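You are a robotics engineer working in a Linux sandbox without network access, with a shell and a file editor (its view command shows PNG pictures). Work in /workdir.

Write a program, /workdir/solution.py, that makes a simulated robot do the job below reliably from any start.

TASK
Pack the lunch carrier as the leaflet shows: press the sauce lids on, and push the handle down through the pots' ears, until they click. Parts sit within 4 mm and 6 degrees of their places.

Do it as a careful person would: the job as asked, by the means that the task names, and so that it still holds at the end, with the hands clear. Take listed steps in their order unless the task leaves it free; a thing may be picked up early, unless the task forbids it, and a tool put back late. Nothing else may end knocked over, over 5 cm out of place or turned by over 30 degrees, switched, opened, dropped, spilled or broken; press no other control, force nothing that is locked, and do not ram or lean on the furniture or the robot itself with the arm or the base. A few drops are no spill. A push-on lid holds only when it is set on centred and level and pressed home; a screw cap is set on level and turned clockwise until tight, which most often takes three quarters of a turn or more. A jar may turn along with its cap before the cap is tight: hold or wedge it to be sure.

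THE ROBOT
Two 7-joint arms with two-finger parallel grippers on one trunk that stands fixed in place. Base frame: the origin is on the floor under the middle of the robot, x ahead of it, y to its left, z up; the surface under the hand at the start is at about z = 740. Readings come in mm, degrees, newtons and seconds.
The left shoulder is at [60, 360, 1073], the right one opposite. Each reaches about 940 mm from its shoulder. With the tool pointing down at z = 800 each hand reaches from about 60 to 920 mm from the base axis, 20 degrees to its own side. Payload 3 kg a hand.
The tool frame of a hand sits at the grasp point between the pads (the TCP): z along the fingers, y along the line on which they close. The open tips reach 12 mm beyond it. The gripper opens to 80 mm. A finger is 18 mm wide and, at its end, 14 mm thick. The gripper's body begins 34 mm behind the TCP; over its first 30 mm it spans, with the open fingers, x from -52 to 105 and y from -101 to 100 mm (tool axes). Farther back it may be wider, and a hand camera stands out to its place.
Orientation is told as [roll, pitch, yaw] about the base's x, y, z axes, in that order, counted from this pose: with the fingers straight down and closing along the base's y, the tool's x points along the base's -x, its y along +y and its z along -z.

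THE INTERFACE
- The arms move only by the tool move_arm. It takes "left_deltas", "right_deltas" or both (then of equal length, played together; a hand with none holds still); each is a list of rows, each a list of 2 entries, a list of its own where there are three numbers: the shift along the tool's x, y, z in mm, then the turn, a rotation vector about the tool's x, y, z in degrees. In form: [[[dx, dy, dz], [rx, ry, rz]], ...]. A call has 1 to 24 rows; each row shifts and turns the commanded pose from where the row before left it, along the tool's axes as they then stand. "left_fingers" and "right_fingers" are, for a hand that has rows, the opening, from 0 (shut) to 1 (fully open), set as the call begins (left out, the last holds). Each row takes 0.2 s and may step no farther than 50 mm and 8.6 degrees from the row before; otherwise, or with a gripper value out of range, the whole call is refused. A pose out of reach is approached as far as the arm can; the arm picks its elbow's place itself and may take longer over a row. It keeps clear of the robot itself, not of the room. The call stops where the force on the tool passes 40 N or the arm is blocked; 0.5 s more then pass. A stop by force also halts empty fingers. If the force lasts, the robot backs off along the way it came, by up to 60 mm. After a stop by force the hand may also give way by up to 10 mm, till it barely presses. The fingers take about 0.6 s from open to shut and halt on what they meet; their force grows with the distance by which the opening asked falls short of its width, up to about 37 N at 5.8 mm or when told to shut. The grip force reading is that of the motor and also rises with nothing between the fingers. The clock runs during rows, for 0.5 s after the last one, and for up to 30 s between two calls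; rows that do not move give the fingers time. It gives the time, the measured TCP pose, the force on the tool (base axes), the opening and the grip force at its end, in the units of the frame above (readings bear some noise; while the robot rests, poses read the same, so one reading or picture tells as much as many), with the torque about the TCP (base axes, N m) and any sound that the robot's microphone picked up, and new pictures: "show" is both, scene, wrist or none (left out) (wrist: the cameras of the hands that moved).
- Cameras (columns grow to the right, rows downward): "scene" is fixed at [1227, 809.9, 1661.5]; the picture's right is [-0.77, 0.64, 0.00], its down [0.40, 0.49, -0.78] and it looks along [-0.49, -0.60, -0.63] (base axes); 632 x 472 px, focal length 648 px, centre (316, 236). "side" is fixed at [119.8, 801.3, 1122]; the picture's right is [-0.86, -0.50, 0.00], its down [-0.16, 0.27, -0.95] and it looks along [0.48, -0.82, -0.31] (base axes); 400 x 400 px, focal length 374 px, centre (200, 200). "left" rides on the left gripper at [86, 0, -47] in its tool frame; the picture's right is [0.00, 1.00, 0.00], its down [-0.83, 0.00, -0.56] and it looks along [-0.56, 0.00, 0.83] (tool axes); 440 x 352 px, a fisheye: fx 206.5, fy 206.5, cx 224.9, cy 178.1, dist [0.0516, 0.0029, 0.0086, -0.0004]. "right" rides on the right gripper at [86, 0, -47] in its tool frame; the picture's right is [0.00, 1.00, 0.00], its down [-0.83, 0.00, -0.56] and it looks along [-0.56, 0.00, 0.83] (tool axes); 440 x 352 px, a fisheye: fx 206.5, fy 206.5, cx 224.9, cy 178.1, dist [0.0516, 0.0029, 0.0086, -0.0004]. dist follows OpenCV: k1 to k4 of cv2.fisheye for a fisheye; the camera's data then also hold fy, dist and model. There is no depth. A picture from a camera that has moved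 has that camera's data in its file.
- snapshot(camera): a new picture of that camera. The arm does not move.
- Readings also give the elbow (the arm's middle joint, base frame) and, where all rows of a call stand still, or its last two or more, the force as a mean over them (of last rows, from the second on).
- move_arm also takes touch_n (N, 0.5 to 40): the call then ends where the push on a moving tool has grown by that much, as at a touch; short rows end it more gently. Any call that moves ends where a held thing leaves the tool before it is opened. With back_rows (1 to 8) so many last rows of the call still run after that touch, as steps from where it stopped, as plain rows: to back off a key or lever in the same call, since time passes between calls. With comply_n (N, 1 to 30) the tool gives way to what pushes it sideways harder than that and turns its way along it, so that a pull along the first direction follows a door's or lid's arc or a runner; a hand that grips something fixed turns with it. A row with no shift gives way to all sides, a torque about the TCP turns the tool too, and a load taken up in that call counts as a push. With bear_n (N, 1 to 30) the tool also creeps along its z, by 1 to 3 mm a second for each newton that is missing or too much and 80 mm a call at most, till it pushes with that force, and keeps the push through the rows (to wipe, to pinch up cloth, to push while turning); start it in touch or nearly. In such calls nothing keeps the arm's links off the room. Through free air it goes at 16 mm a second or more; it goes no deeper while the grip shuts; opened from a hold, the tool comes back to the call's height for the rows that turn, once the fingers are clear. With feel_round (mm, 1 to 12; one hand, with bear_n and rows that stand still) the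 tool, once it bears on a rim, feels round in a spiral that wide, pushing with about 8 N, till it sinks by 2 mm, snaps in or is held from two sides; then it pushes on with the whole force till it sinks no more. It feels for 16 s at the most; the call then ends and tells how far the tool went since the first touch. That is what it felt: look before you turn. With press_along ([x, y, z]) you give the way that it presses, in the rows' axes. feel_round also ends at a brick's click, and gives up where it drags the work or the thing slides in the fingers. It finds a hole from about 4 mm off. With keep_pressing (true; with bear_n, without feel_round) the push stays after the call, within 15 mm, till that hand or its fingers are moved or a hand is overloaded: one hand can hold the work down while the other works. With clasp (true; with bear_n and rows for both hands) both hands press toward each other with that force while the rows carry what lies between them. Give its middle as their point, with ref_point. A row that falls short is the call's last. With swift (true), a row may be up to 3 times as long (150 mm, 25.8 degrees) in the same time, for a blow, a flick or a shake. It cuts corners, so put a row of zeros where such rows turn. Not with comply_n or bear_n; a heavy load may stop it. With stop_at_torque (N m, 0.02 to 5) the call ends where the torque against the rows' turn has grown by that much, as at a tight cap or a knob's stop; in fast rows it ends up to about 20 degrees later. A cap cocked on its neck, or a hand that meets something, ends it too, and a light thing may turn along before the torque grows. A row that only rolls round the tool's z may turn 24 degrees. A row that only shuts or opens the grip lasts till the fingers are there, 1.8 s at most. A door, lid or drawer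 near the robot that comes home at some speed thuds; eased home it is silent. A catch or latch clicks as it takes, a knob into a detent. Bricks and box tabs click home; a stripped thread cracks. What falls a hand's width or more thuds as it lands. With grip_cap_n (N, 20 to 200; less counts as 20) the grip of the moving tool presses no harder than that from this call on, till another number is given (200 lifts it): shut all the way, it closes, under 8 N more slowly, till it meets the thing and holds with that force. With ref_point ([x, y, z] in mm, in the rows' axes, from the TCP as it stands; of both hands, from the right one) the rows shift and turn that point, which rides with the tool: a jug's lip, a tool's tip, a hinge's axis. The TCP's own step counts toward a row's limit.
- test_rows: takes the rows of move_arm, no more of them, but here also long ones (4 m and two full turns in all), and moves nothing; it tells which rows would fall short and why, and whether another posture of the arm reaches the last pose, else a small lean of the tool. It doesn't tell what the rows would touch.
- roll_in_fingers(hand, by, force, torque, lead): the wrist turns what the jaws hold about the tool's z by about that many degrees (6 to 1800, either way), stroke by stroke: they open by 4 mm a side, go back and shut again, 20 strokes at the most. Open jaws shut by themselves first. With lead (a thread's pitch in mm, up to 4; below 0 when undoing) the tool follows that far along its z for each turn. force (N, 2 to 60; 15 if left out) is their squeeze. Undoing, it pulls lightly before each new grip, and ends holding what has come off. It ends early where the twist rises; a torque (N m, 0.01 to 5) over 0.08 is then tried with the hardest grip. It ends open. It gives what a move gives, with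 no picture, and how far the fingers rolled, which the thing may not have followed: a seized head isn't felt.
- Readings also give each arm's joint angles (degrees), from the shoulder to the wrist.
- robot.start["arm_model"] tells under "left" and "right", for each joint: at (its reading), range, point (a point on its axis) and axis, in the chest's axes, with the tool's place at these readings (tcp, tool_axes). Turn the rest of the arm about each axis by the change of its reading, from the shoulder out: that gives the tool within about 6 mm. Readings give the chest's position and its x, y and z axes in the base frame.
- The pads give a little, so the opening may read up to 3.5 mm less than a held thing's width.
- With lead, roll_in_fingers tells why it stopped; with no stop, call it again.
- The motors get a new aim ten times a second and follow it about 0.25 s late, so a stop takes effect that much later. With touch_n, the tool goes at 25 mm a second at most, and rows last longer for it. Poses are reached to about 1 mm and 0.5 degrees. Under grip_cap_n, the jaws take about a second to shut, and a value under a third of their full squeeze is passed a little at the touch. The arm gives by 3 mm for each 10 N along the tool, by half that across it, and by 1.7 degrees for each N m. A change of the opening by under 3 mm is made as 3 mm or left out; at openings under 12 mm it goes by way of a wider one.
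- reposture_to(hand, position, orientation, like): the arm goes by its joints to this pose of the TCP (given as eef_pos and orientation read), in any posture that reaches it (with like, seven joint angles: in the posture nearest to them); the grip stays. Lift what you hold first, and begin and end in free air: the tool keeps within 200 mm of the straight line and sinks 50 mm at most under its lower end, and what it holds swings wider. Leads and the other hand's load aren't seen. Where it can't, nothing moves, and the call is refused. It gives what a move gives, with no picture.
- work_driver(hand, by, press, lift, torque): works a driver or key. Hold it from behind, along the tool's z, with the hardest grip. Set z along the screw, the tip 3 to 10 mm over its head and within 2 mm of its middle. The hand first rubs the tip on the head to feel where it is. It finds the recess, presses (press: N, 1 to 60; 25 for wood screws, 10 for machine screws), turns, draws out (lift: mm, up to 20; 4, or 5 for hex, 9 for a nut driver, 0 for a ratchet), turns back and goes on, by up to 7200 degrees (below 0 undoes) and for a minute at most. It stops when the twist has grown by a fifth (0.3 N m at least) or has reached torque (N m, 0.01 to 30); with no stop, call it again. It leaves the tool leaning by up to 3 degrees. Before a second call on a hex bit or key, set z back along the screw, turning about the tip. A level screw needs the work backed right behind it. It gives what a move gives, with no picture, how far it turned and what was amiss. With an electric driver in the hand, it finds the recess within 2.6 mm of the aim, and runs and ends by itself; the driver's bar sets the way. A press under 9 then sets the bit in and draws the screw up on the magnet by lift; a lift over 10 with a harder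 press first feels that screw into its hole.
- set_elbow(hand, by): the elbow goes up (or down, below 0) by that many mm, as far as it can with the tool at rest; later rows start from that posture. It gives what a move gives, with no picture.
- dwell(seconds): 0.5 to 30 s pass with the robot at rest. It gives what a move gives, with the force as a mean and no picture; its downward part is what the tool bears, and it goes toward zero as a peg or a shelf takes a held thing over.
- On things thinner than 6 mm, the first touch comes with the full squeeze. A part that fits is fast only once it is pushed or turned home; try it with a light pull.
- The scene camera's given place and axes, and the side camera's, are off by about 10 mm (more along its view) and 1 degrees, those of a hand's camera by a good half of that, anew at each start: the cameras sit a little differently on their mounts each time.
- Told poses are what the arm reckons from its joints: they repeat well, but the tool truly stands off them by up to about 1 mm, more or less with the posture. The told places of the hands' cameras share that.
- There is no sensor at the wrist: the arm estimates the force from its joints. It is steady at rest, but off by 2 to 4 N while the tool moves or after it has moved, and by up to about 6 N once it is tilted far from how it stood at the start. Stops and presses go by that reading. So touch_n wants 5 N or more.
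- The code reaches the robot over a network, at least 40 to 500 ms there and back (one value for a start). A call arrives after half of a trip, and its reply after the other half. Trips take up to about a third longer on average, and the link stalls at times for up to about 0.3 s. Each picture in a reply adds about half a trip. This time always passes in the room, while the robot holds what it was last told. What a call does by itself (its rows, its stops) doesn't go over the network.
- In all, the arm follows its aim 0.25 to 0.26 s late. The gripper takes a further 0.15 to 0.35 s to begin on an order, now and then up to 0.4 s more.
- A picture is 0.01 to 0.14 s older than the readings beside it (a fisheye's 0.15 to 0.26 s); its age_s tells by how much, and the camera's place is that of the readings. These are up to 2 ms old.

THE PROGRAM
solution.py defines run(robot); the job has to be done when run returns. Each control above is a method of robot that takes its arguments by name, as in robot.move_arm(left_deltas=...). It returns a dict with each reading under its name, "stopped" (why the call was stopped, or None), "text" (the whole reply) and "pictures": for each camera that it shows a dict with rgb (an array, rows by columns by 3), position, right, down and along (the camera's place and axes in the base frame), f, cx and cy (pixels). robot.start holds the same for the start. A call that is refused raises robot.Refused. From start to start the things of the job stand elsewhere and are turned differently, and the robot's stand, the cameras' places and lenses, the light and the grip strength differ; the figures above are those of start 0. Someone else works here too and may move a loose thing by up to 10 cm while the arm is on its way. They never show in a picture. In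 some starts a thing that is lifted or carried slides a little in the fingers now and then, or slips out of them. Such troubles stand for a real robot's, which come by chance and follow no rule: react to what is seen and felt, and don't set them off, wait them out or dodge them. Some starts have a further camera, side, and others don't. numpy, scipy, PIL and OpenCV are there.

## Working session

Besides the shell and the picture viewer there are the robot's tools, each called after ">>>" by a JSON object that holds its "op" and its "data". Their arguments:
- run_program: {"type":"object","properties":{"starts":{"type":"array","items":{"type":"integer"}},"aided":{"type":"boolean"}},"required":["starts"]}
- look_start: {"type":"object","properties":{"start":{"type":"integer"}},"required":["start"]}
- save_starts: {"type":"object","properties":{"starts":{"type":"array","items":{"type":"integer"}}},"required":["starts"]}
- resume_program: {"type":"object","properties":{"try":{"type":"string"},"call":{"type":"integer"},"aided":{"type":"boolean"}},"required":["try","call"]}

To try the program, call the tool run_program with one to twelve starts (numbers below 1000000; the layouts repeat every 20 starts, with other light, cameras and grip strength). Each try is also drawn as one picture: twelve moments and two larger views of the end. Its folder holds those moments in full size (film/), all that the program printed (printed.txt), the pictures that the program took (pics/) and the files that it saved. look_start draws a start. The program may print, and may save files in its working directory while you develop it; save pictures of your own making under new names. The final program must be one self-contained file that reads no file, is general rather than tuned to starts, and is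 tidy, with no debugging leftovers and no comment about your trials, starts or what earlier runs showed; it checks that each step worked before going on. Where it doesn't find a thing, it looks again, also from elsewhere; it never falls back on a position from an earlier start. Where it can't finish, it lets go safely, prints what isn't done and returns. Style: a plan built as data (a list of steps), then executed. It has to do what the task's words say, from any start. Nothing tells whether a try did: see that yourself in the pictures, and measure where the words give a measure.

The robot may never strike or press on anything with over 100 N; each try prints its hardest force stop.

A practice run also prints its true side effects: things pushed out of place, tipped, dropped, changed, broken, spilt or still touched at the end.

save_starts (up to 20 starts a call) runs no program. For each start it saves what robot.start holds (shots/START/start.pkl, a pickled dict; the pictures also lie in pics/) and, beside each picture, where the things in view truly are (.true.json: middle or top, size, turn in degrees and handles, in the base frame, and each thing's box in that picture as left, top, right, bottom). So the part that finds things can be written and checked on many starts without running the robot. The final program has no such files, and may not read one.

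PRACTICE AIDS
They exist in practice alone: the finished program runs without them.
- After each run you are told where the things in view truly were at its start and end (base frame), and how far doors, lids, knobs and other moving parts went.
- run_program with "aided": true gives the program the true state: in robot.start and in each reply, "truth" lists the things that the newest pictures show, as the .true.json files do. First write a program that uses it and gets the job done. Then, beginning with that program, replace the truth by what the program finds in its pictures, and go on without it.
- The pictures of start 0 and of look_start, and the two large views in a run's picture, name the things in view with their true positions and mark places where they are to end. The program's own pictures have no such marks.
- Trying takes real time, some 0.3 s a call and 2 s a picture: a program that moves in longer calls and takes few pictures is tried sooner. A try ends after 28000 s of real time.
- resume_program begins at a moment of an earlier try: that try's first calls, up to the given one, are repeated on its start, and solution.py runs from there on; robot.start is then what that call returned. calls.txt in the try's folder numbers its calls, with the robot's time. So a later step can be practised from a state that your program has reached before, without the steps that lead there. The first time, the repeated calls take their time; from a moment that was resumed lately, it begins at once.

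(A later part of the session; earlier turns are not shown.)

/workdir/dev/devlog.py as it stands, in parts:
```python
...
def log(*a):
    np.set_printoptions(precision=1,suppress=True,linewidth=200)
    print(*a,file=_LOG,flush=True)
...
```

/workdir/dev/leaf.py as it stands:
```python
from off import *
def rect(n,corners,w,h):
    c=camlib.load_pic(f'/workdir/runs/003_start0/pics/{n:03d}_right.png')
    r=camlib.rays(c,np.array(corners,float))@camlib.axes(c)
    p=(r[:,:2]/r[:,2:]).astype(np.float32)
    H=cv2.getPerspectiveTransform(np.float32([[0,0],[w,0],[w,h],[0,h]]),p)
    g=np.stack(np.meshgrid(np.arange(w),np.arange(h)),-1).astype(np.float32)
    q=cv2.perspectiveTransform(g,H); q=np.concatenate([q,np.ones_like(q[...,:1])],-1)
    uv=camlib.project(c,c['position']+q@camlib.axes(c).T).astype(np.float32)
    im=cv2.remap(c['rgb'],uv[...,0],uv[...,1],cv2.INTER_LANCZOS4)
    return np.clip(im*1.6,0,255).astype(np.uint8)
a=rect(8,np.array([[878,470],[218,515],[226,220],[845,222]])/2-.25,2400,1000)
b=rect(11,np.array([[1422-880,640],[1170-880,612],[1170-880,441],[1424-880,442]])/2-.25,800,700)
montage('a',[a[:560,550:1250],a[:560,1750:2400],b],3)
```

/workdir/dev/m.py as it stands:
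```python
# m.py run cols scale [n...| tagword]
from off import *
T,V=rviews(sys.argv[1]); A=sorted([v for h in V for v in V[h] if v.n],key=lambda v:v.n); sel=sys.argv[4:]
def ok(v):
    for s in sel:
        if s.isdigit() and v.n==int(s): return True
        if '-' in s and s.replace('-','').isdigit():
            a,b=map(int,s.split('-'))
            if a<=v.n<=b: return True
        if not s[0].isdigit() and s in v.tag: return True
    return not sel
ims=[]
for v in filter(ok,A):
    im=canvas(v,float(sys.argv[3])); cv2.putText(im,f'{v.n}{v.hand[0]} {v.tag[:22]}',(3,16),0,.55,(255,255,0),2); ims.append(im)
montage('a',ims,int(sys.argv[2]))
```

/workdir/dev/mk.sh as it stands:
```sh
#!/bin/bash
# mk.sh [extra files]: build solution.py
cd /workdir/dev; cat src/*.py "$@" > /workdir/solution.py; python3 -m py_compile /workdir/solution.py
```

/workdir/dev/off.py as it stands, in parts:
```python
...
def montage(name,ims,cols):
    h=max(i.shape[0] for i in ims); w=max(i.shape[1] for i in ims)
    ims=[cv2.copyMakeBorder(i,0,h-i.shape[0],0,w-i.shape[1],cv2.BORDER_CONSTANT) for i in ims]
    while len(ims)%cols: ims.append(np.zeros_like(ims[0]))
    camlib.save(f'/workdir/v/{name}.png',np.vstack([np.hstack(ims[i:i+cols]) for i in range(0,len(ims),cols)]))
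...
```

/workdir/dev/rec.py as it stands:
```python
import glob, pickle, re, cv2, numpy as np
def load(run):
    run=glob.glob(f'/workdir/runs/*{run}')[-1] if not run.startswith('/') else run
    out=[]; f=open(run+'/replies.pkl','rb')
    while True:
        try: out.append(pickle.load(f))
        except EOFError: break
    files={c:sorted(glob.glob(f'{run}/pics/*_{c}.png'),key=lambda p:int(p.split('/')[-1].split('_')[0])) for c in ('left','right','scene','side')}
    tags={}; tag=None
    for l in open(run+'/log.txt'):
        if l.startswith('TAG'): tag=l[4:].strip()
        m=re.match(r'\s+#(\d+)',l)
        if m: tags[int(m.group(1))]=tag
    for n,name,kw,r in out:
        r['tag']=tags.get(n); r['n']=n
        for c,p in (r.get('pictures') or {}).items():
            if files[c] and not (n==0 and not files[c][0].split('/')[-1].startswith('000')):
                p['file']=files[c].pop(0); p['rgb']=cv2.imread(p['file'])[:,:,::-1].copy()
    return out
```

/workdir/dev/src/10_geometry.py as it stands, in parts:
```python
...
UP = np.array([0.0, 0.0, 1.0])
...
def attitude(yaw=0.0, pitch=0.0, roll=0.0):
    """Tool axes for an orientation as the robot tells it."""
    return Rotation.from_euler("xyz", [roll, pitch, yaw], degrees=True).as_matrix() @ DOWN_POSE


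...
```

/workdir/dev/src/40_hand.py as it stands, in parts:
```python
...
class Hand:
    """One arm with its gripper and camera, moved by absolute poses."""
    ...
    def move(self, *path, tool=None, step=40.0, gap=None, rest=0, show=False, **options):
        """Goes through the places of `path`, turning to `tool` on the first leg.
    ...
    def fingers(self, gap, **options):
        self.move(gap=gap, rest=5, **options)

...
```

View /workdir/v/a.png

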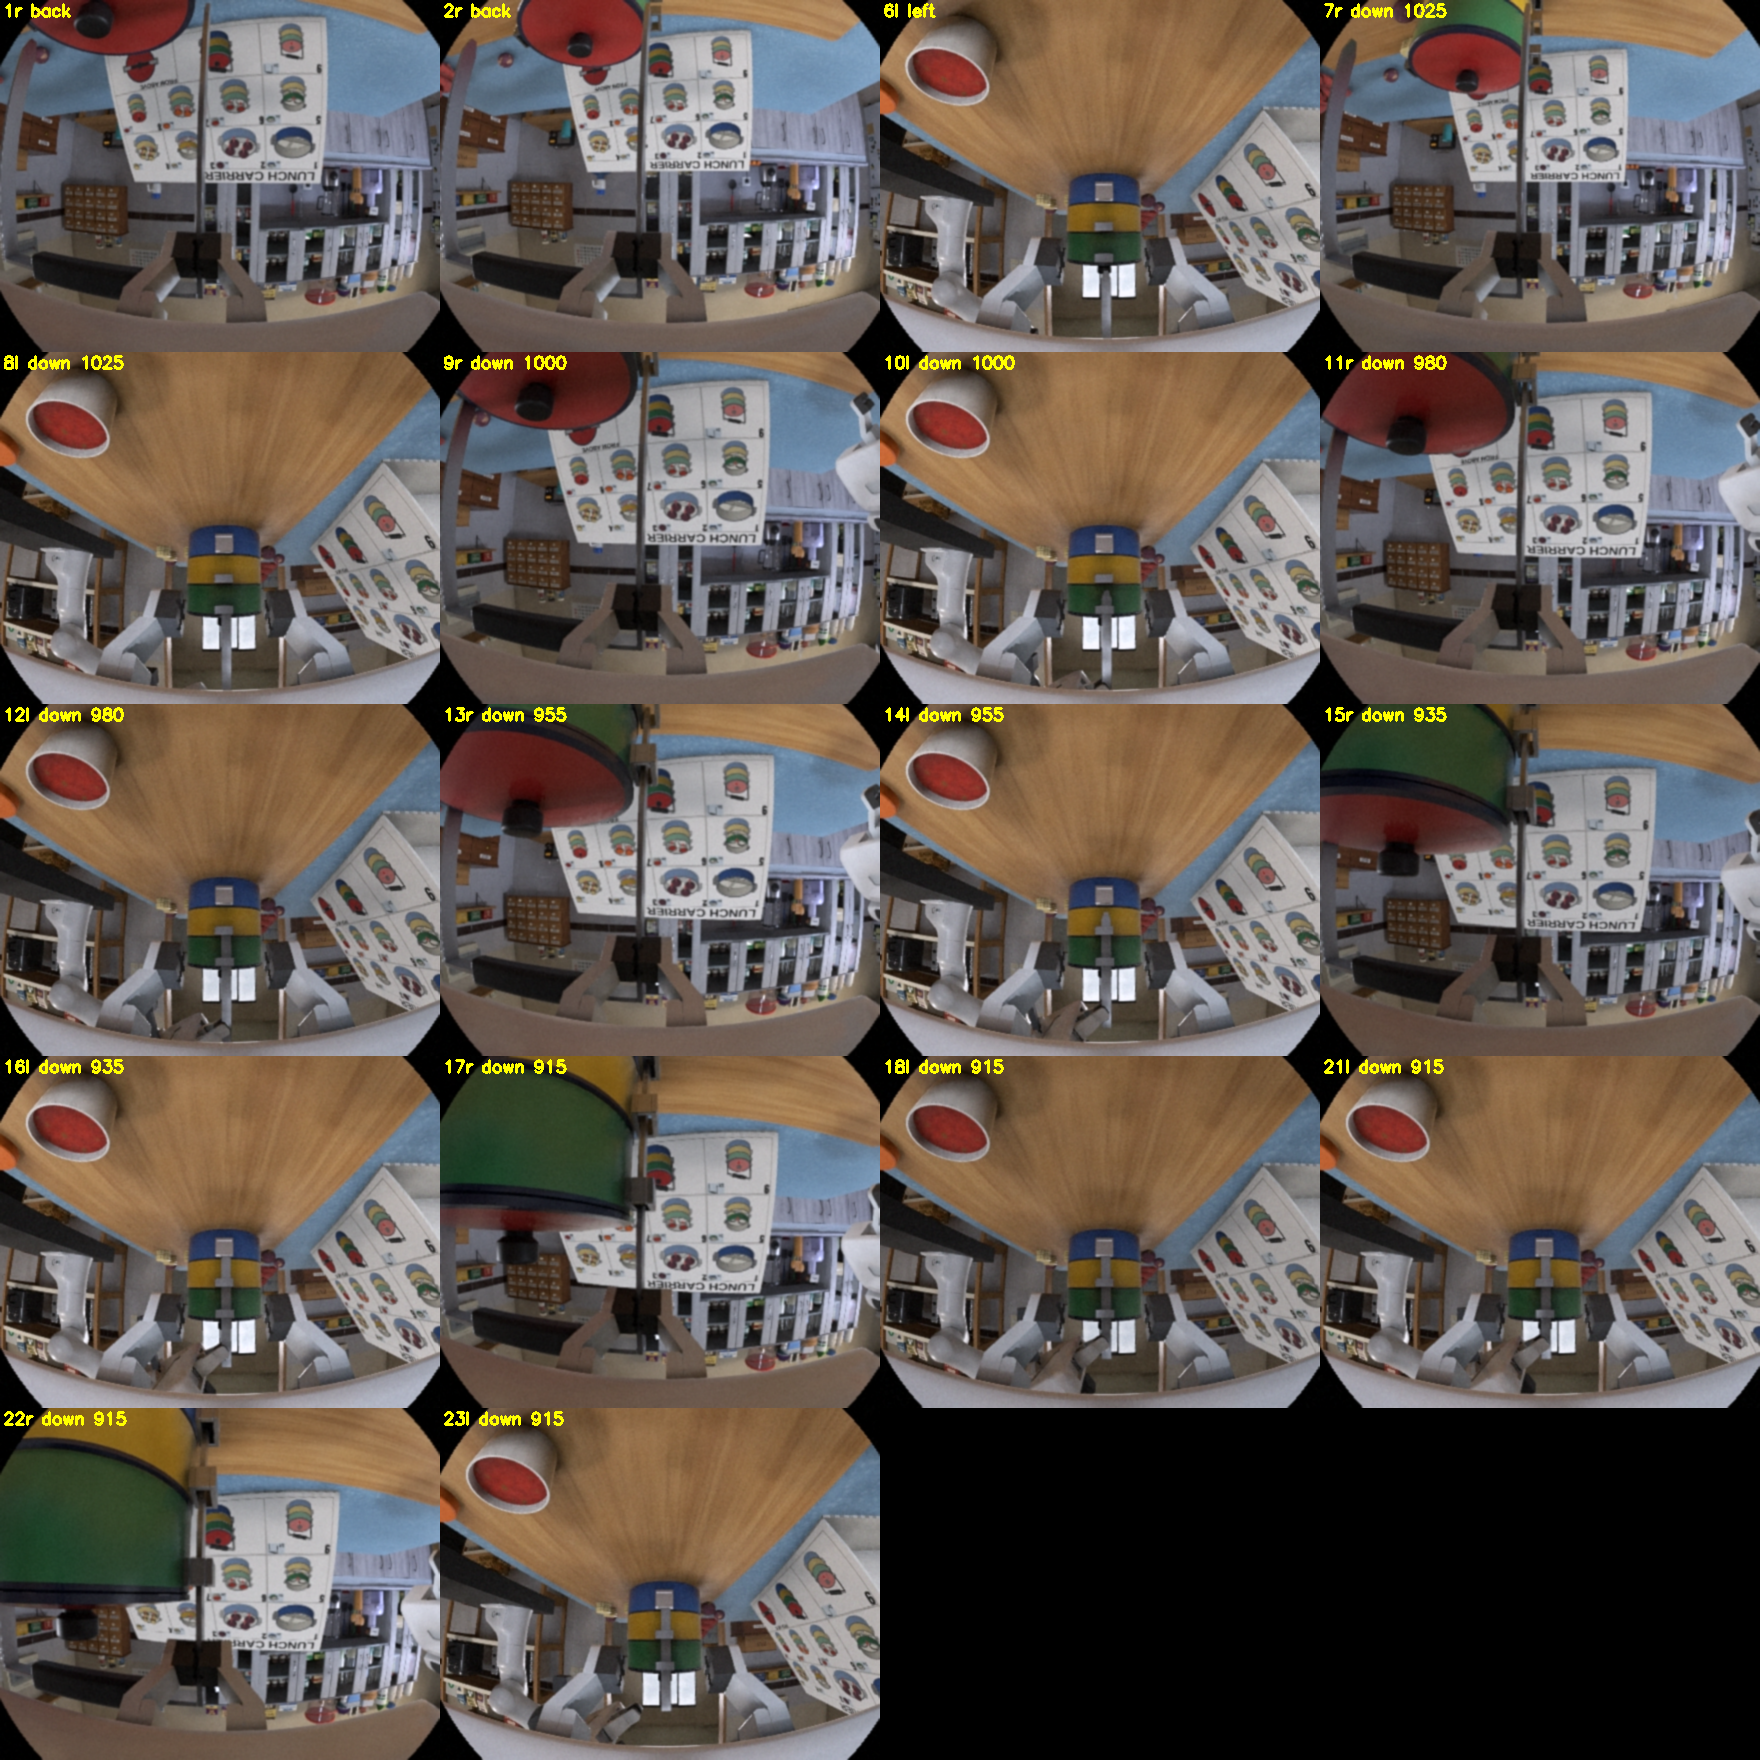

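```bash
cd /workdir/dev; tail -3 ../runs/009_start0/calls.txt; cat > exp5.py <<'E'
def run(robot):
    sh={'reply':robot.start,'heard':0}
    R,L=Hand(robot,'right',sh),Hand(robot,'left',sh)
    def show(name):
        r=robot.snapshot(camera='scene')
        log('TRUTH',[(t['name'][:6],t['centre'],t['yaw'],t['tilt']) for t in r['truth'] if name in t['name']])
    log('TAG top'); R.move((593,21,1020)); R.move((640,-50,1020),tool=attitude(0),gap=0,show=True); R.move((640,-50,980),show=True)
    R.move((640,-50,940),step=4,touch_n=6,rest=1)
    for f in (8,12,16,20,24,28,30):
        R.move(rest=6,bear_n=f)
        if 'heard' in sh['reply']['text']: break
    R.move(rest=6,bear_n=f)
    R.move((640,-50,1000),show=True); L.move(show=True); show('carrier')
    R.move((640,-50,980));R.move((640,-50,930),step=4,touch_n=6,rest=1);R.move((640,-50,1000))
E
./mk.sh exp5.py devlog.py
```

```text
87 190.0 s move_arm
88 191.4 s move_arm
89 191.9 s snapshot
```

>>> {"op": "resume_program", "data": {"try": "009_start0", "call": 88, "aided": true}}

```text
start 0: the program ran to its end; ended at 224 s after 18 calls; force stops 0; side effects: none; picture: runs/010_start0/film.png
truly, at the start (base frame, mm): blue carrier pot middle [640.0, -50.0, 773.0], turned -90.0 degrees; yellow carrier pot middle [683.0, 125.0, 773.0], turned -90.0 degrees; green carrier pot middle [522.0, 125.0, 773.0], turned -90.0 degrees; red carrier lid middle [727.0, 352.0, 763.0], turned 135.0 degrees; boiled potato middle [747.0, -167.0, 764.0], turned 87.0 degrees; corn cob slice middle [560.0, -175.0, 761.0], turned -90.0 degrees; boiled potato middle [821.0, -339.0, 756.0], turned 177.0 degrees; corn cob slice middle [738.0, -222.0, 761.0], turned 3.0 degrees; boiled potato middle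 [647.0, -175.0, 764.0], turned 10.0 degrees; corn cob slice middle [488.0, -175.0, 761.0], turned -90.0 degrees; boiled potato middle [468.0, -329.0, 764.0], turned 87.0 degrees; corn cob slice middle [488.0, -243.0, 761.0], turned -90.0 degrees; chilli sauce cup middle [560.0, 335.0, 762.0], turned -90.0 degrees; chilli sauce cup middle [560.0, 260.0, 762.0], turned -90.0 degrees; sauce cup lid middle [492.0, 397.0, 749.0], turned 92.0 degrees; sauce cup lid middle [449.0, 247.0, 752.0], turned -78.0 degrees
truly, at the end (base frame, mm): blue carrier pot middle [640.0, -50.0, 773.0], turned -90.0 degrees; yellow carrier pot middle [640.0, -50.0, 818.0], turned -90.0 degrees; green carrier pot middle [641.0, -51.0, 863.0], turned -90.0 degrees; red carrier lid middle [641.0, -50.0, 898.0], turned 135.0 degrees; boiled potato middle [747.0, -167.0, 764.0], turned 87.0 degrees; corn cob slice middle [560.0, -175.0, 761.0], turned -90.0 degrees; boiled potato middle [821.0, -339.0, 756.0], turned 177.0 degrees; corn cob slice middle [738.0, -222.0, 761.0], turned 3.0 degrees; boiled potato middle [647.0, -175.0, 764.0], turned 10.0 degrees; corn cob slice middle [488.0, -175.0, 761.0], turned -90.0 degrees; boiled potato middle [468.0, -329.0, 764.0], turned 87.0 degrees; corn cob slice middle [488.0, -243.0, 761.0], turned -90.0 degrees; chilli sauce cup middle [560.0, 335.0, 762.0], turned -90.0 degrees; chilli sauce cup middle [560.0, 260.0, 762.0], turned -90.0 degrees; sauce cup lid middle [492.0, 397.0, 749.0], turned 92.0 degrees; sauce cup lid middle [449.0, 247.0, 752.0], turned -78.0 degrees
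```

```bash
cd /workdir; cut -c1-260 runs/010*/log.txt; cd dev; python3 m.py 010_start0 2 2
```

```text
TAG top
   #1 r t193 n2   [592.5, 20.3, 1020.1] [-0.3, -54.3, 0.1] F [0.6, -1.0, 1.3] g 13.5 0.0 J [ -30   43   81  121 -111   64  107]
   #2 r t196 n12  {'fingers': 0.0, 'show': 'wrist'} [639.9, -50.8, 1020.2] [0.3, 0.0, 0.3] F [0.5, 0.4, 1.4] g 0.0 29.4
   #3 r t198 n3  {'show': 'wrist'} [639.7, -50.5, 980.4] [0.3, 0.0, 0.3] F [0.7, 0.7, 0.7] g 0.0 29.0
   #4 r t200 n14  {'touch_n': 6} [639.2, -50.2, 966.1] [0.3, 0.0, 0.3] F [0.2, 0.1, 0.8] g 0.0 28.3 stopped in row 7 (right hand): the force on the tool changed by as much as was asked; the commanded pose now lies on the row's line, as far along as t
   #5 r t202 n6  {'bear_n': 8} [639.6, -50.0, 965.9] [0.2, -0.1, 0.3] F [-1.4, -1.5, 8.1] g 0.0 28.8
   #6 r t204 n6  {'bear_n': 12} [639.5, -49.9, 965.8] [0.3, -0.2, 0.3] F [-1.2, -1.7, 11.6] g 0.0 28.9
   #7 r t206 n6  {'bear_n': 16} [639.7, -49.6, 965.8] [0.3, -0.2, 0.3] F [-0.8, -1.3, 14.0] g 0.0 28.9
   #8 r t208 n6  {'bear_n': 20} [639.9, -49.4, 965.7] [0.3, -0.3, 0.3] F [-1.2, -1.0, 20.1] g 0.0 28.9
   #9 r t210 n6  {'bear_n': 24} [639.9, -49.0, 964.4] [0.3, -0.4, 0.4] F [-0.8, 1.1, 23.6] g 0.0 29.6
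   #10 r t212 n6  {'bear_n': 28} [639.9, -48.9, 964.4] [0.3, -0.4, 0.4] F [0.1, -0.7, 28.3] g 0.0 28.8
   #11 r t214 n6  {'bear_n': 30} [640.8, -48.9, 964.6] [0.3, -0.4, 0.4] F [-2.0, -1.3, 29.6] g 0.0 29.1
   #12 r t216 n6  {'bear_n': 30} [640.2, -48.6, 964.4] [0.3, -0.5, 0.4] F [-0.5, -0.7, 30.8] g 0.0 29.0
   #13 r t218 n3  {'show': 'wrist'} [639.8, -51.9, 986.0] [-0.1, -0.2, 0.4] F [1.4, -0.2, 0.1] g 0.0 28.6
   #14 l t219 n2  {'show': 'wrist'} [640.1, 230.0, 860.5] [0.3, -39.9, -90.2] F [-2.5, 0.8, 0.8] g 39.7 0.0 J [  16   28  -12  116   62   54 -132]
   #15 snapshot taken
TRUTH [('blue c', [640.0, -50.0, 773.0], -90.0, 0), ('yellow', [640.0, -50.0, 818.0], -90.0, 0), ('green ', [641.0, -51.0, 863.0], -90.0, 0), ('red ca', [641.0, -50.0, 898.0], 135.0, 0)]
   #16 r t221 n1   [640.2, -49.6, 979.3] [-0.1, -0.1, 0.4] F [-0.2, 0.4, 0.8] g 0.0 28.9
   #17 r t223 n17  {'touch_n': 6} [640.4, -48.8, 964.8] [0.0, -0.2, 0.4] F [-0.1, -0.6, 1.1] g 0.0 29.3 stopped in row 7 (right hand): the force on the tool changed by as much as was asked; the commanded pose now lies on the row's line, as far along as t
   #18 r t224 n1   [639.7, -51.6, 1000.0] [0.0, -0.2, 0.4] F [0.5, -1.0, 0.0] g 0.0 28.6
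cpu 0.1Traceback (most recent call last):
  File "/workdir/dev/m.py", line 3, in <module>
    T,V=rviews(sys.argv[1]); A=sorted([v for h in V for v in V[h] if v.n],key=lambda v:v.n); sel=sys.argv[4:]
        ~~~~~~^^^^^^^^^^^^^
  File "/workdir/dev/off.py", line 43, in rviews
    L.balance(out[h][1:4])
    ~~~~~~~~~^^^^^^^^^^^^^
  File "sol", line 124, in balance
ValueError: need at least one array to concatenate
```

View /workdir/v/a.png

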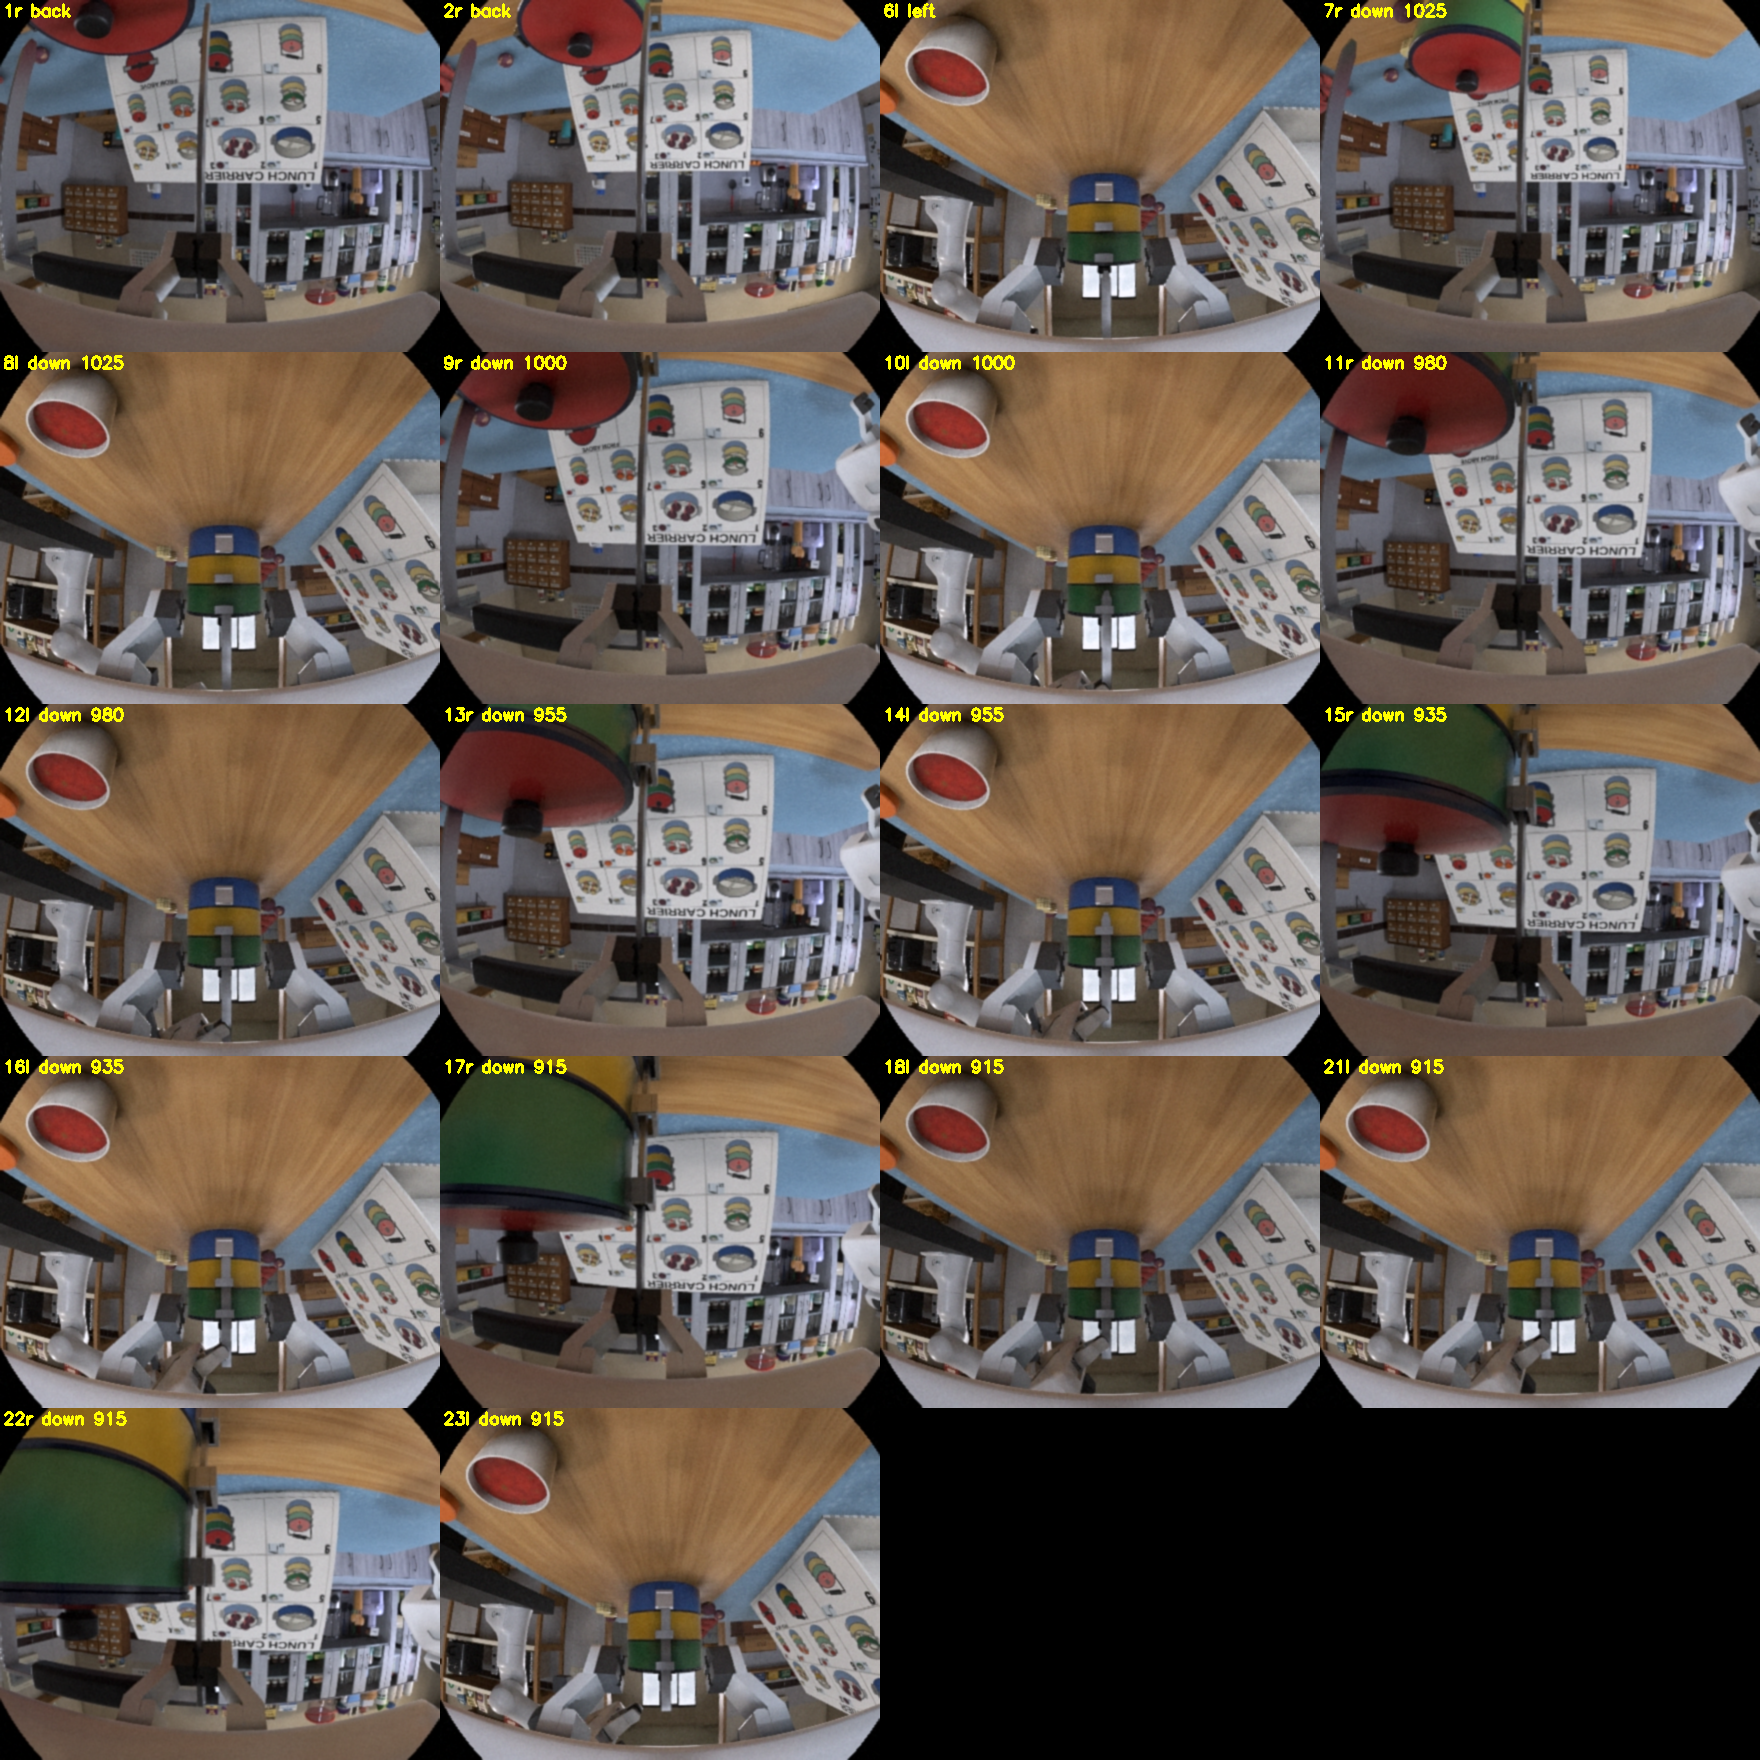

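```bash
cd /workdir/dev; sed -i 's/L.balance(out\[h\]\[1:4\])/L.balance(out[h][1:4] or out[h]) if out[h] else 0/' off.py; python3 - <<'E'
import rec
R=rec.load('010_start0')
print(R[9][3]['text']); print([k for k in R[9][3]])
for r in R+rec.load('009_start0'):
    if 'heard' in r[3].get('text',''): print(r[0])
E
grep -n "heard" ../runs/005_start0/log.txt | cut -c1-300; grep -n "bear_n" ../runs/005_start0/log.txt | cut -c1-200; python3 m.py 010_start0 2 2
```

```text
t: 210.1
left_eef_pos: [639.8, 230.1, 860.8]
left_orientation: [0.3, -39.9, -90.3]
left_force: [-1.8, -0.4, 0.8]
left_mean force: [-1.83, -0.31, 0.71]
left_torque: [0.11, 0.02, 0.08]
left_finger_gap: 39.7
left_grasp_force: 0.1
left_joint angles: [15.8, 28.1, -12.3, 115.7, 62.4, 53.6, -131.8]
left_elbow: [277.0, 317.1, 1314.0]
right_eef_pos: [639.9, -49.0, 964.4]
right_orientation: [0.3, -0.4, 0.4]
right_force: [-0.8, 1.1, 23.6]
right_mean force: [-0.87, -0.26, 22.89]
right_torque: [-0.3, -0.14, 0.08]
right_finger_gap: 0.0
right_grasp_force: 29.6
right_joint angles: [-29.5, 62.6, 80.7, 96.0, -63.3, 78.6, 61.2]
right_elbow: [349.0, -429.8, 1206.7]
right joints allow a turn about the tool's z of: [60.0, -270.0]
chest position: [-0.7, 0.1, 1072.8]
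chest axes: [[1.0, 0.0, 0.0005], [0.0, 1.0, -0.0001], [-0.0005, 0.0001, 1.0]]
['stopped', 'text', 't', 'left_eef_pos', 'left_orientation', 'left_force', 'left_mean force', 'left_torque', 'left_finger_gap', 'left_grasp_force', 'left_joint angles', 'left_elbow', 'right_eef_pos', 'right_orientation', 'right_force', 'right_mean force', 'right_torque', 'right_finger_gap', 'right_grasp_force', 'right_joint angles', 'right_elbow', "right joints allow a turn about the tool's z of", 'chest position', 'chest axes', 'truth', 'pictures', 'tag', 'n']
160:   #160 l t361.8 n6 {'bear_n': 20} [641.3, -80.6, 889.7] [0.5, -0.7, -90.3] F [-0.8, 4.9, 19.5] g 0.0 20.3 heard: snap
158:   #158 l t357.7 n6 {'bear_n': 10} [640.5, -79.8, 891.1] [0.2, -0.5, -90.2] F [0.0, 3.1, 9.9] g 0.0 20.6
159:   #159 l t359.7 n6 {'bear_n': 15} [640.9, -80.5, 890.5] [0.3, -0.5, -90.2] F [-0.9, 4.1, 14.7] g 0.0 20.3
160:   #160 l t361.8 n6 {'bear_n': 20} [641.3, -80.6, 889.7] [0.5, -0.7, -90.3] F [-0.8, 4.9, 19.5] g 0.0 20.3 heard: snap
161:   #161 l t363.8 n6 {'bear_n': 25} [642.0, -81.2, 889.4] [0.6, -0.8, -90.2] F [-0.2, 4.5, 23.7] g 0.0 20.3
162:   #162 l t365.9 n6 {'bear_n': 30} [642.6, -81.6, 889.1] [0.7, -0.9, -90.2] F [-1.1, 5.5, 28.7] g 0.0 20.7
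```

View /workdir/v/a.png

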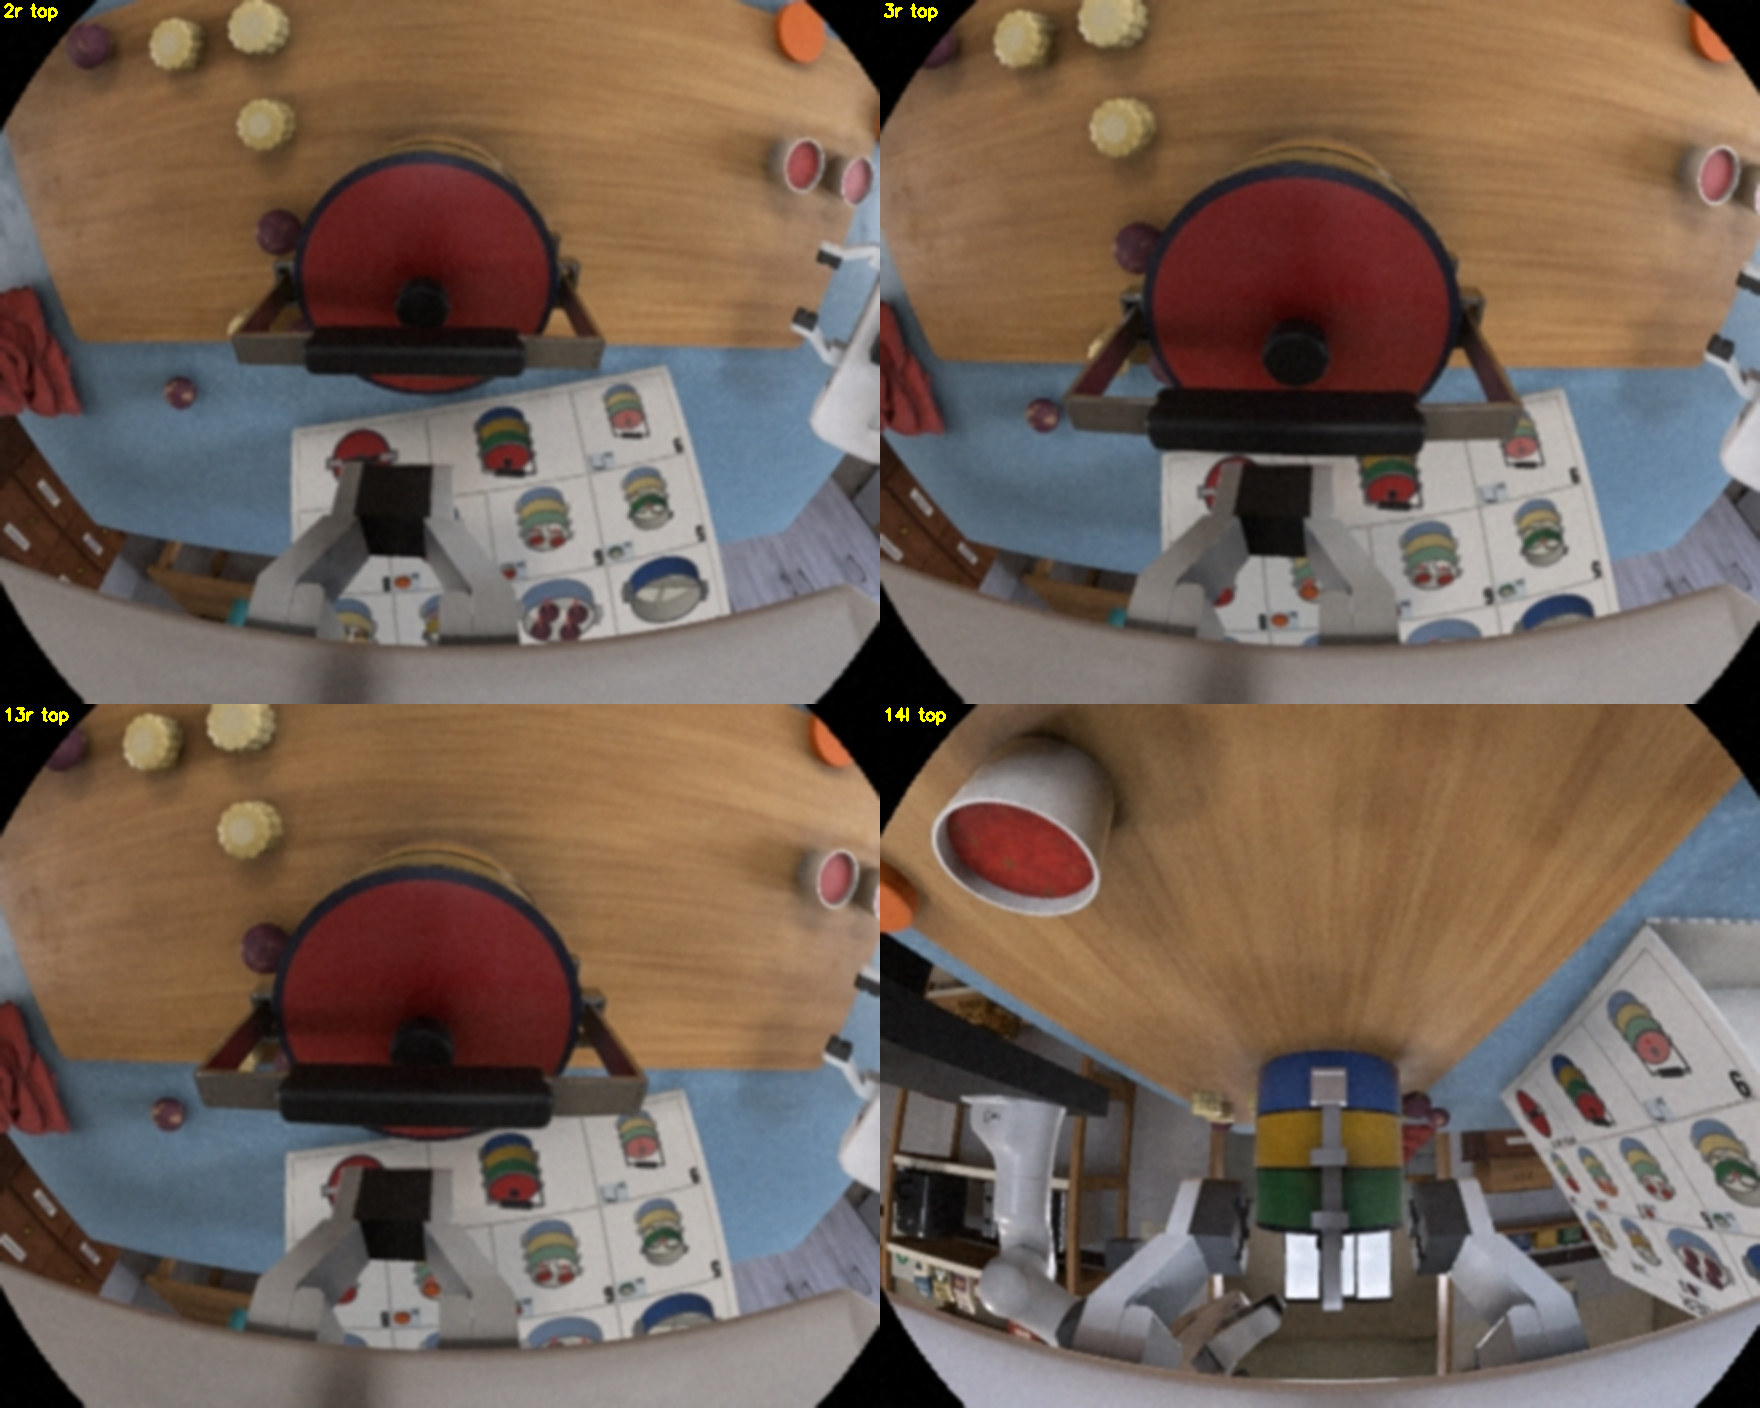

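```bash
cd /workdir/dev; cat > q.py <<'E'
exec(open('leaf.py').read().split('a=rect')[0])
a=rect(15,np.array([[1466-880,1135-704],[1098-880,1133-704],[1113-880,943-704],[1457-880,930-704]])/2-.25,1500,900)
montage('a',[a],1)
E
python3 q.py; tail -1 ../runs/010_start0/calls.txt
cat > exp5.py <<'E'
def run(robot):
    sh={'reply':robot.start,'heard':0}
    R,L=Hand(robot,'right',sh),Hand(robot,'left',sh)
    def show(name):
        r=robot.snapshot(camera='scene')
        log('TRUTH',[(t['name'][:6],t['centre'],t['yaw'],t['tilt']) for t in r['truth'] if name in t['name']])
    L.move((640,400,900))
    R.move((640,-50,1000),tool=attitude(90),gap=36); R.move((640,-50,947),step=10,touch_n=8,rest=1); R.fingers(0,grip_cap_n=200)
    for dz in (2,2,2,4,5):
        R.move(R.aim+UP*dz,rest=2); show('carrier')
    R.move(R.aim-UP*15,step=3,touch_n=10,rest=1); R.fingers(40); R.move(R.aim+UP*50)
E
./mk.sh exp5.py devlog.py
```

```text
106 224.0 s move_arm
```

View /workdir/v/a.png

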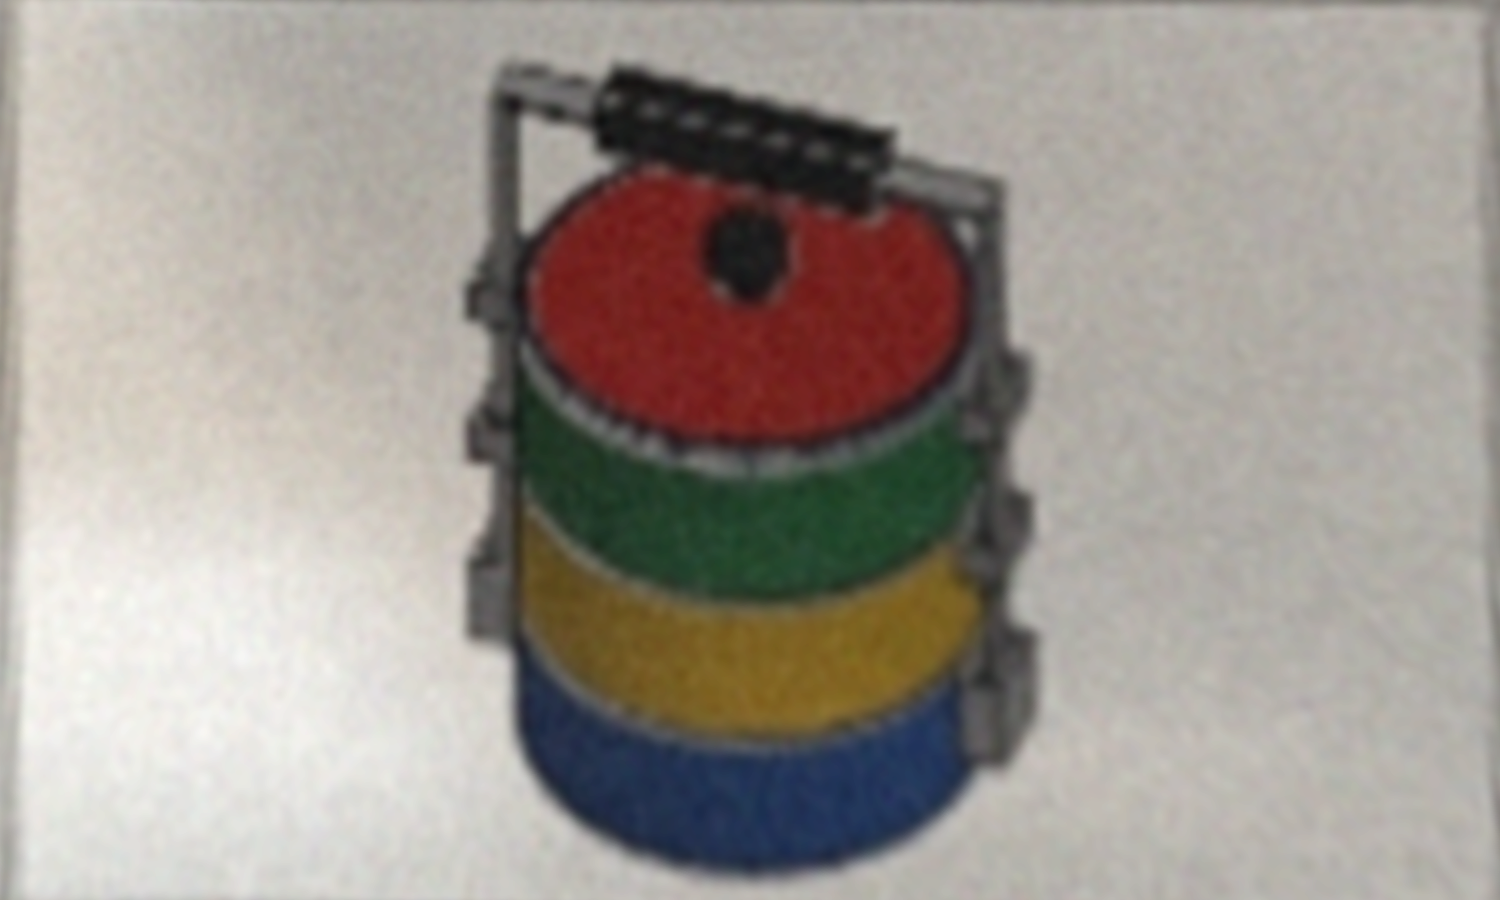

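>>> {"op": "resume_program", "data": {"try": "010_start0", "call": 106, "aided": true}}

```text
start 0: the program ran to its end; ended at 251 s after 17 calls; force stops 0; side effects: none; picture: runs/011_start0/film.png
truly, at the start (base frame, mm): blue carrier pot middle [640.0, -50.0, 773.0], turned -90.0 degrees; yellow carrier pot middle [683.0, 125.0, 773.0], turned -90.0 degrees; green carrier pot middle [522.0, 125.0, 773.0], turned -90.0 degrees; red carrier lid middle [727.0, 352.0, 763.0], turned 135.0 degrees; boiled potato middle [747.0, -167.0, 764.0], turned 87.0 degrees; corn cob slice middle [560.0, -175.0, 761.0], turned -90.0 degrees; boiled potato middle [821.0, -339.0, 756.0], turned 177.0 degrees; corn cob slice middle [738.0, -222.0, 761.0], turned 3.0 degrees; boiled potato middle [647.0, -175.0, 764.0], turned 10.0 degrees; corn cob slice middle [488.0, -175.0, 761.0], turned -90.0 degrees; boiled potato middle [468.0, -329.0, 764.0], turned 87.0 degrees; corn cob slice middle [488.0, -243.0, 761.0], turned -90.0 degrees; chilli sauce cup middle [560.0, 335.0, 762.0], turned -90.0 degrees; chilli sauce cup middle [560.0, 260.0, 762.0], turned -90.0 degrees; sauce cup lid middle [492.0, 397.0, 749.0], turned 92.0 degrees; sauce cup lid middle [449.0, 247.0, 752.0], turned -78.0 degrees
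truly, at the end (base frame, mm): blue carrier pot middle [641.0, -51.0, 773.0], turned -90.0 degrees; yellow carrier pot middle [641.0, -51.0, 818.0], turned -90.0 degrees; green carrier pot middle [641.0, -52.0, 863.0], turned -90.0 degrees; red carrier lid middle [641.0, -51.0, 898.0], turned 135.0 degrees; boiled potato middle [747.0, -167.0, 764.0], turned 87.0 degrees; corn cob slice middle [560.0, -175.0, 761.0], turned -90.0 degrees; boiled potato middle [821.0, -339.0, 756.0], turned 177.0 degrees; corn cob slice middle [738.0, -222.0, 761.0], turned 3.0 degrees; boiled potato middle [647.0, -175.0, 764.0], turned 10.0 degrees; corn cob slice middle [488.0, -175.0, 761.0], turned -90.0 degrees; boiled potato middle [468.0, -329.0, 764.0], turned 87.0 degrees; corn cob slice middle [488.0, -243.0, 761.0], turned -90.0 degrees; chilli sauce cup middle [560.0, 335.0, 762.0], turned -90.0 degrees; chilli sauce cup middle [560.0, 260.0, 762.0], turned -90.0 degrees; sauce cup lid middle [492.0, 397.0, 749.0], turned 92.0 degrees; sauce cup lid middle [449.0, 247.0, 752.0], turned -78.0 degrees
```

```bash
cd /workdir; cut -c1-260 runs/011*/log.txt
```

```text
   #1 l t226 n8   [639.6, 400.4, 900.1] [0.2, -40.0, -90.2] F [1.1, 0.4, -0.6] g 39.7 0.0 J [   3   27  -19  111   52   68 -136]
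   #2 r t230 n14  {'fingers': 0.45} [640.1, -49.6, 999.8] [0.3, 0.0, 89.9] F [-0.3, 0.7, 0.6] g 35.9 0.0
   #3 r t233 n10  {'touch_n': 8} [640.3, -49.4, 946.5] [0.2, 0.0, 89.7] F [0.8, 0.4, 0.9] g 35.9 0.1
   #4 r t236 n5  {'grip_cap_n': 200, 'fingers': 0.0} [640.3, -49.3, 946.7] [0.2, 0.0, 89.7] F [0.9, 0.3, 1.4] g 14.0 37.6
   #5 r t237 n3   [639.9, -49.2, 947.3] [0.6, -0.2, 89.7] F [0.6, 2.1, -3.4] g 14.0 36.6 heard: snap
   #6 snapshot taken
TRUTH [('blue c', [640.0, -50.0, 773.0], -90.0, 0), ('yellow', [640.0, -50.0, 818.0], -90.0, 0), ('green ', [641.0, -51.0, 863.0], -90.0, 0), ('red ca', [641.0, -51.0, 899.0], 135.0, 0)]
   #7 r t239 n3   [639.4, -49.8, 947.6] [0.4, -0.1, 89.7] F [-0.6, 1.1, -7.4] g 14.0 37.0
   #8 snapshot taken
TRUTH [('blue c', [640.0, -51.0, 773.0], -90.0, 0), ('yellow', [640.0, -51.0, 818.0], -90.0, 0), ('green ', [640.0, -52.0, 863.0], -90.0, 0), ('red ca', [641.0, -52.0, 899.0], 135.0, 0)]
   #9 r t241 n3   [639.9, -49.9, 949.4] [0.3, -0.1, 89.7] F [-0.1, 0.7, -7.6] g 14.0 37.3
   #10 snapshot taken
TRUTH [('blue c', [641.0, -51.0, 775.0], -90.0, 0), ('yellow', [640.0, -51.0, 820.0], -90.0, 0), ('green ', [641.0, -52.0, 865.0], -90.0, 0), ('red ca', [641.0, -52.0, 901.0], 135.0, 0)]
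   #11 r t243 n3   [639.9, -50.1, 957.1] [0.3, -0.1, 89.7] F [0.3, 0.2, -8.3] g 14.0 37.5
   #12 snapshot taken
TRUTH [('blue c', [641.0, -51.0, 783.0], -90.0, 0), ('yellow', [641.0, -52.0, 828.0], -90.0, 0), ('green ', [641.0, -52.0, 873.0], -90.0, 0), ('red ca', [641.0, -52.0, 908.0], 135.0, 0)]
   #13 r t245 n3   [640.2, -50.4, 960.9] [0.3, -0.1, 89.7] F [0.2, -1.3, -9.5] g 14.0 37.1
   #14 snapshot taken
TRUTH [('blue c', [641.0, -51.0, 787.0], -90.0, 0), ('yellow', [641.0, -52.0, 832.0], -90.0, 0), ('green ', [641.0, -52.0, 877.0], -90.0, 0), ('red ca', [641.0, -52.0, 912.0], 135.0, 0)]
   #15 r t248 n9  {'touch_n': 10} [640.1, -49.0, 947.6] [0.2, 0.1, 89.8] F [1.9, -0.5, -4.9] g 14.0 37.2
   #16 r t250 n5  {'fingers': 0.5} [639.9, -49.2, 946.7] [0.2, 0.1, 89.8] F [1.0, -0.1, 0.8] g 40.0 0.1
   #17 r t251 n2   [640.1, -49.9, 996.8] [0.2, 0.0, 89.8] F [0.5, 0.0, 1.8] g 40.0 0.0
cpu 0.1
```

```bash
cd /workdir/dev; cat > exp5.py <<'E'
def run(robot):
    sh={'reply':robot.start,'heard':0}
    R,L=Hand(robot,'right',sh),Hand(robot,'left',sh)
    def show(name):
        r=robot.snapshot(camera='scene')
        log('TRUTH',[(t['name'][:6],t['centre'],t['yaw'],t['tilt']) for t in r['truth'] if name in t['name']])
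    L.move((640,400,900)); R.move((593,21,1020))
    R.move((640,-50,1000),tool=attitude(90),gap=36); R.move((640,-50,948),step=10,touch_n=8,rest=1); R.fingers(0,grip_cap_n=200)
    for dz in (3,3):
        R.move(R.aim+UP*dz,rest=2)
    show('carrier')
    R.move(R.aim-UP*15,step=2,touch_n=6,rest=1)
    for f in (6,10,14,17,20,23,26,30):
        R.move(rest=6,bear_n=f)
    for dz in (0,1,1,1,1,2):
        R.move(R.aim+UP*dz,rest=3)
    show('carrier')
E
./mk.sh exp5.py devlog.py
```

```text
(no output)
```

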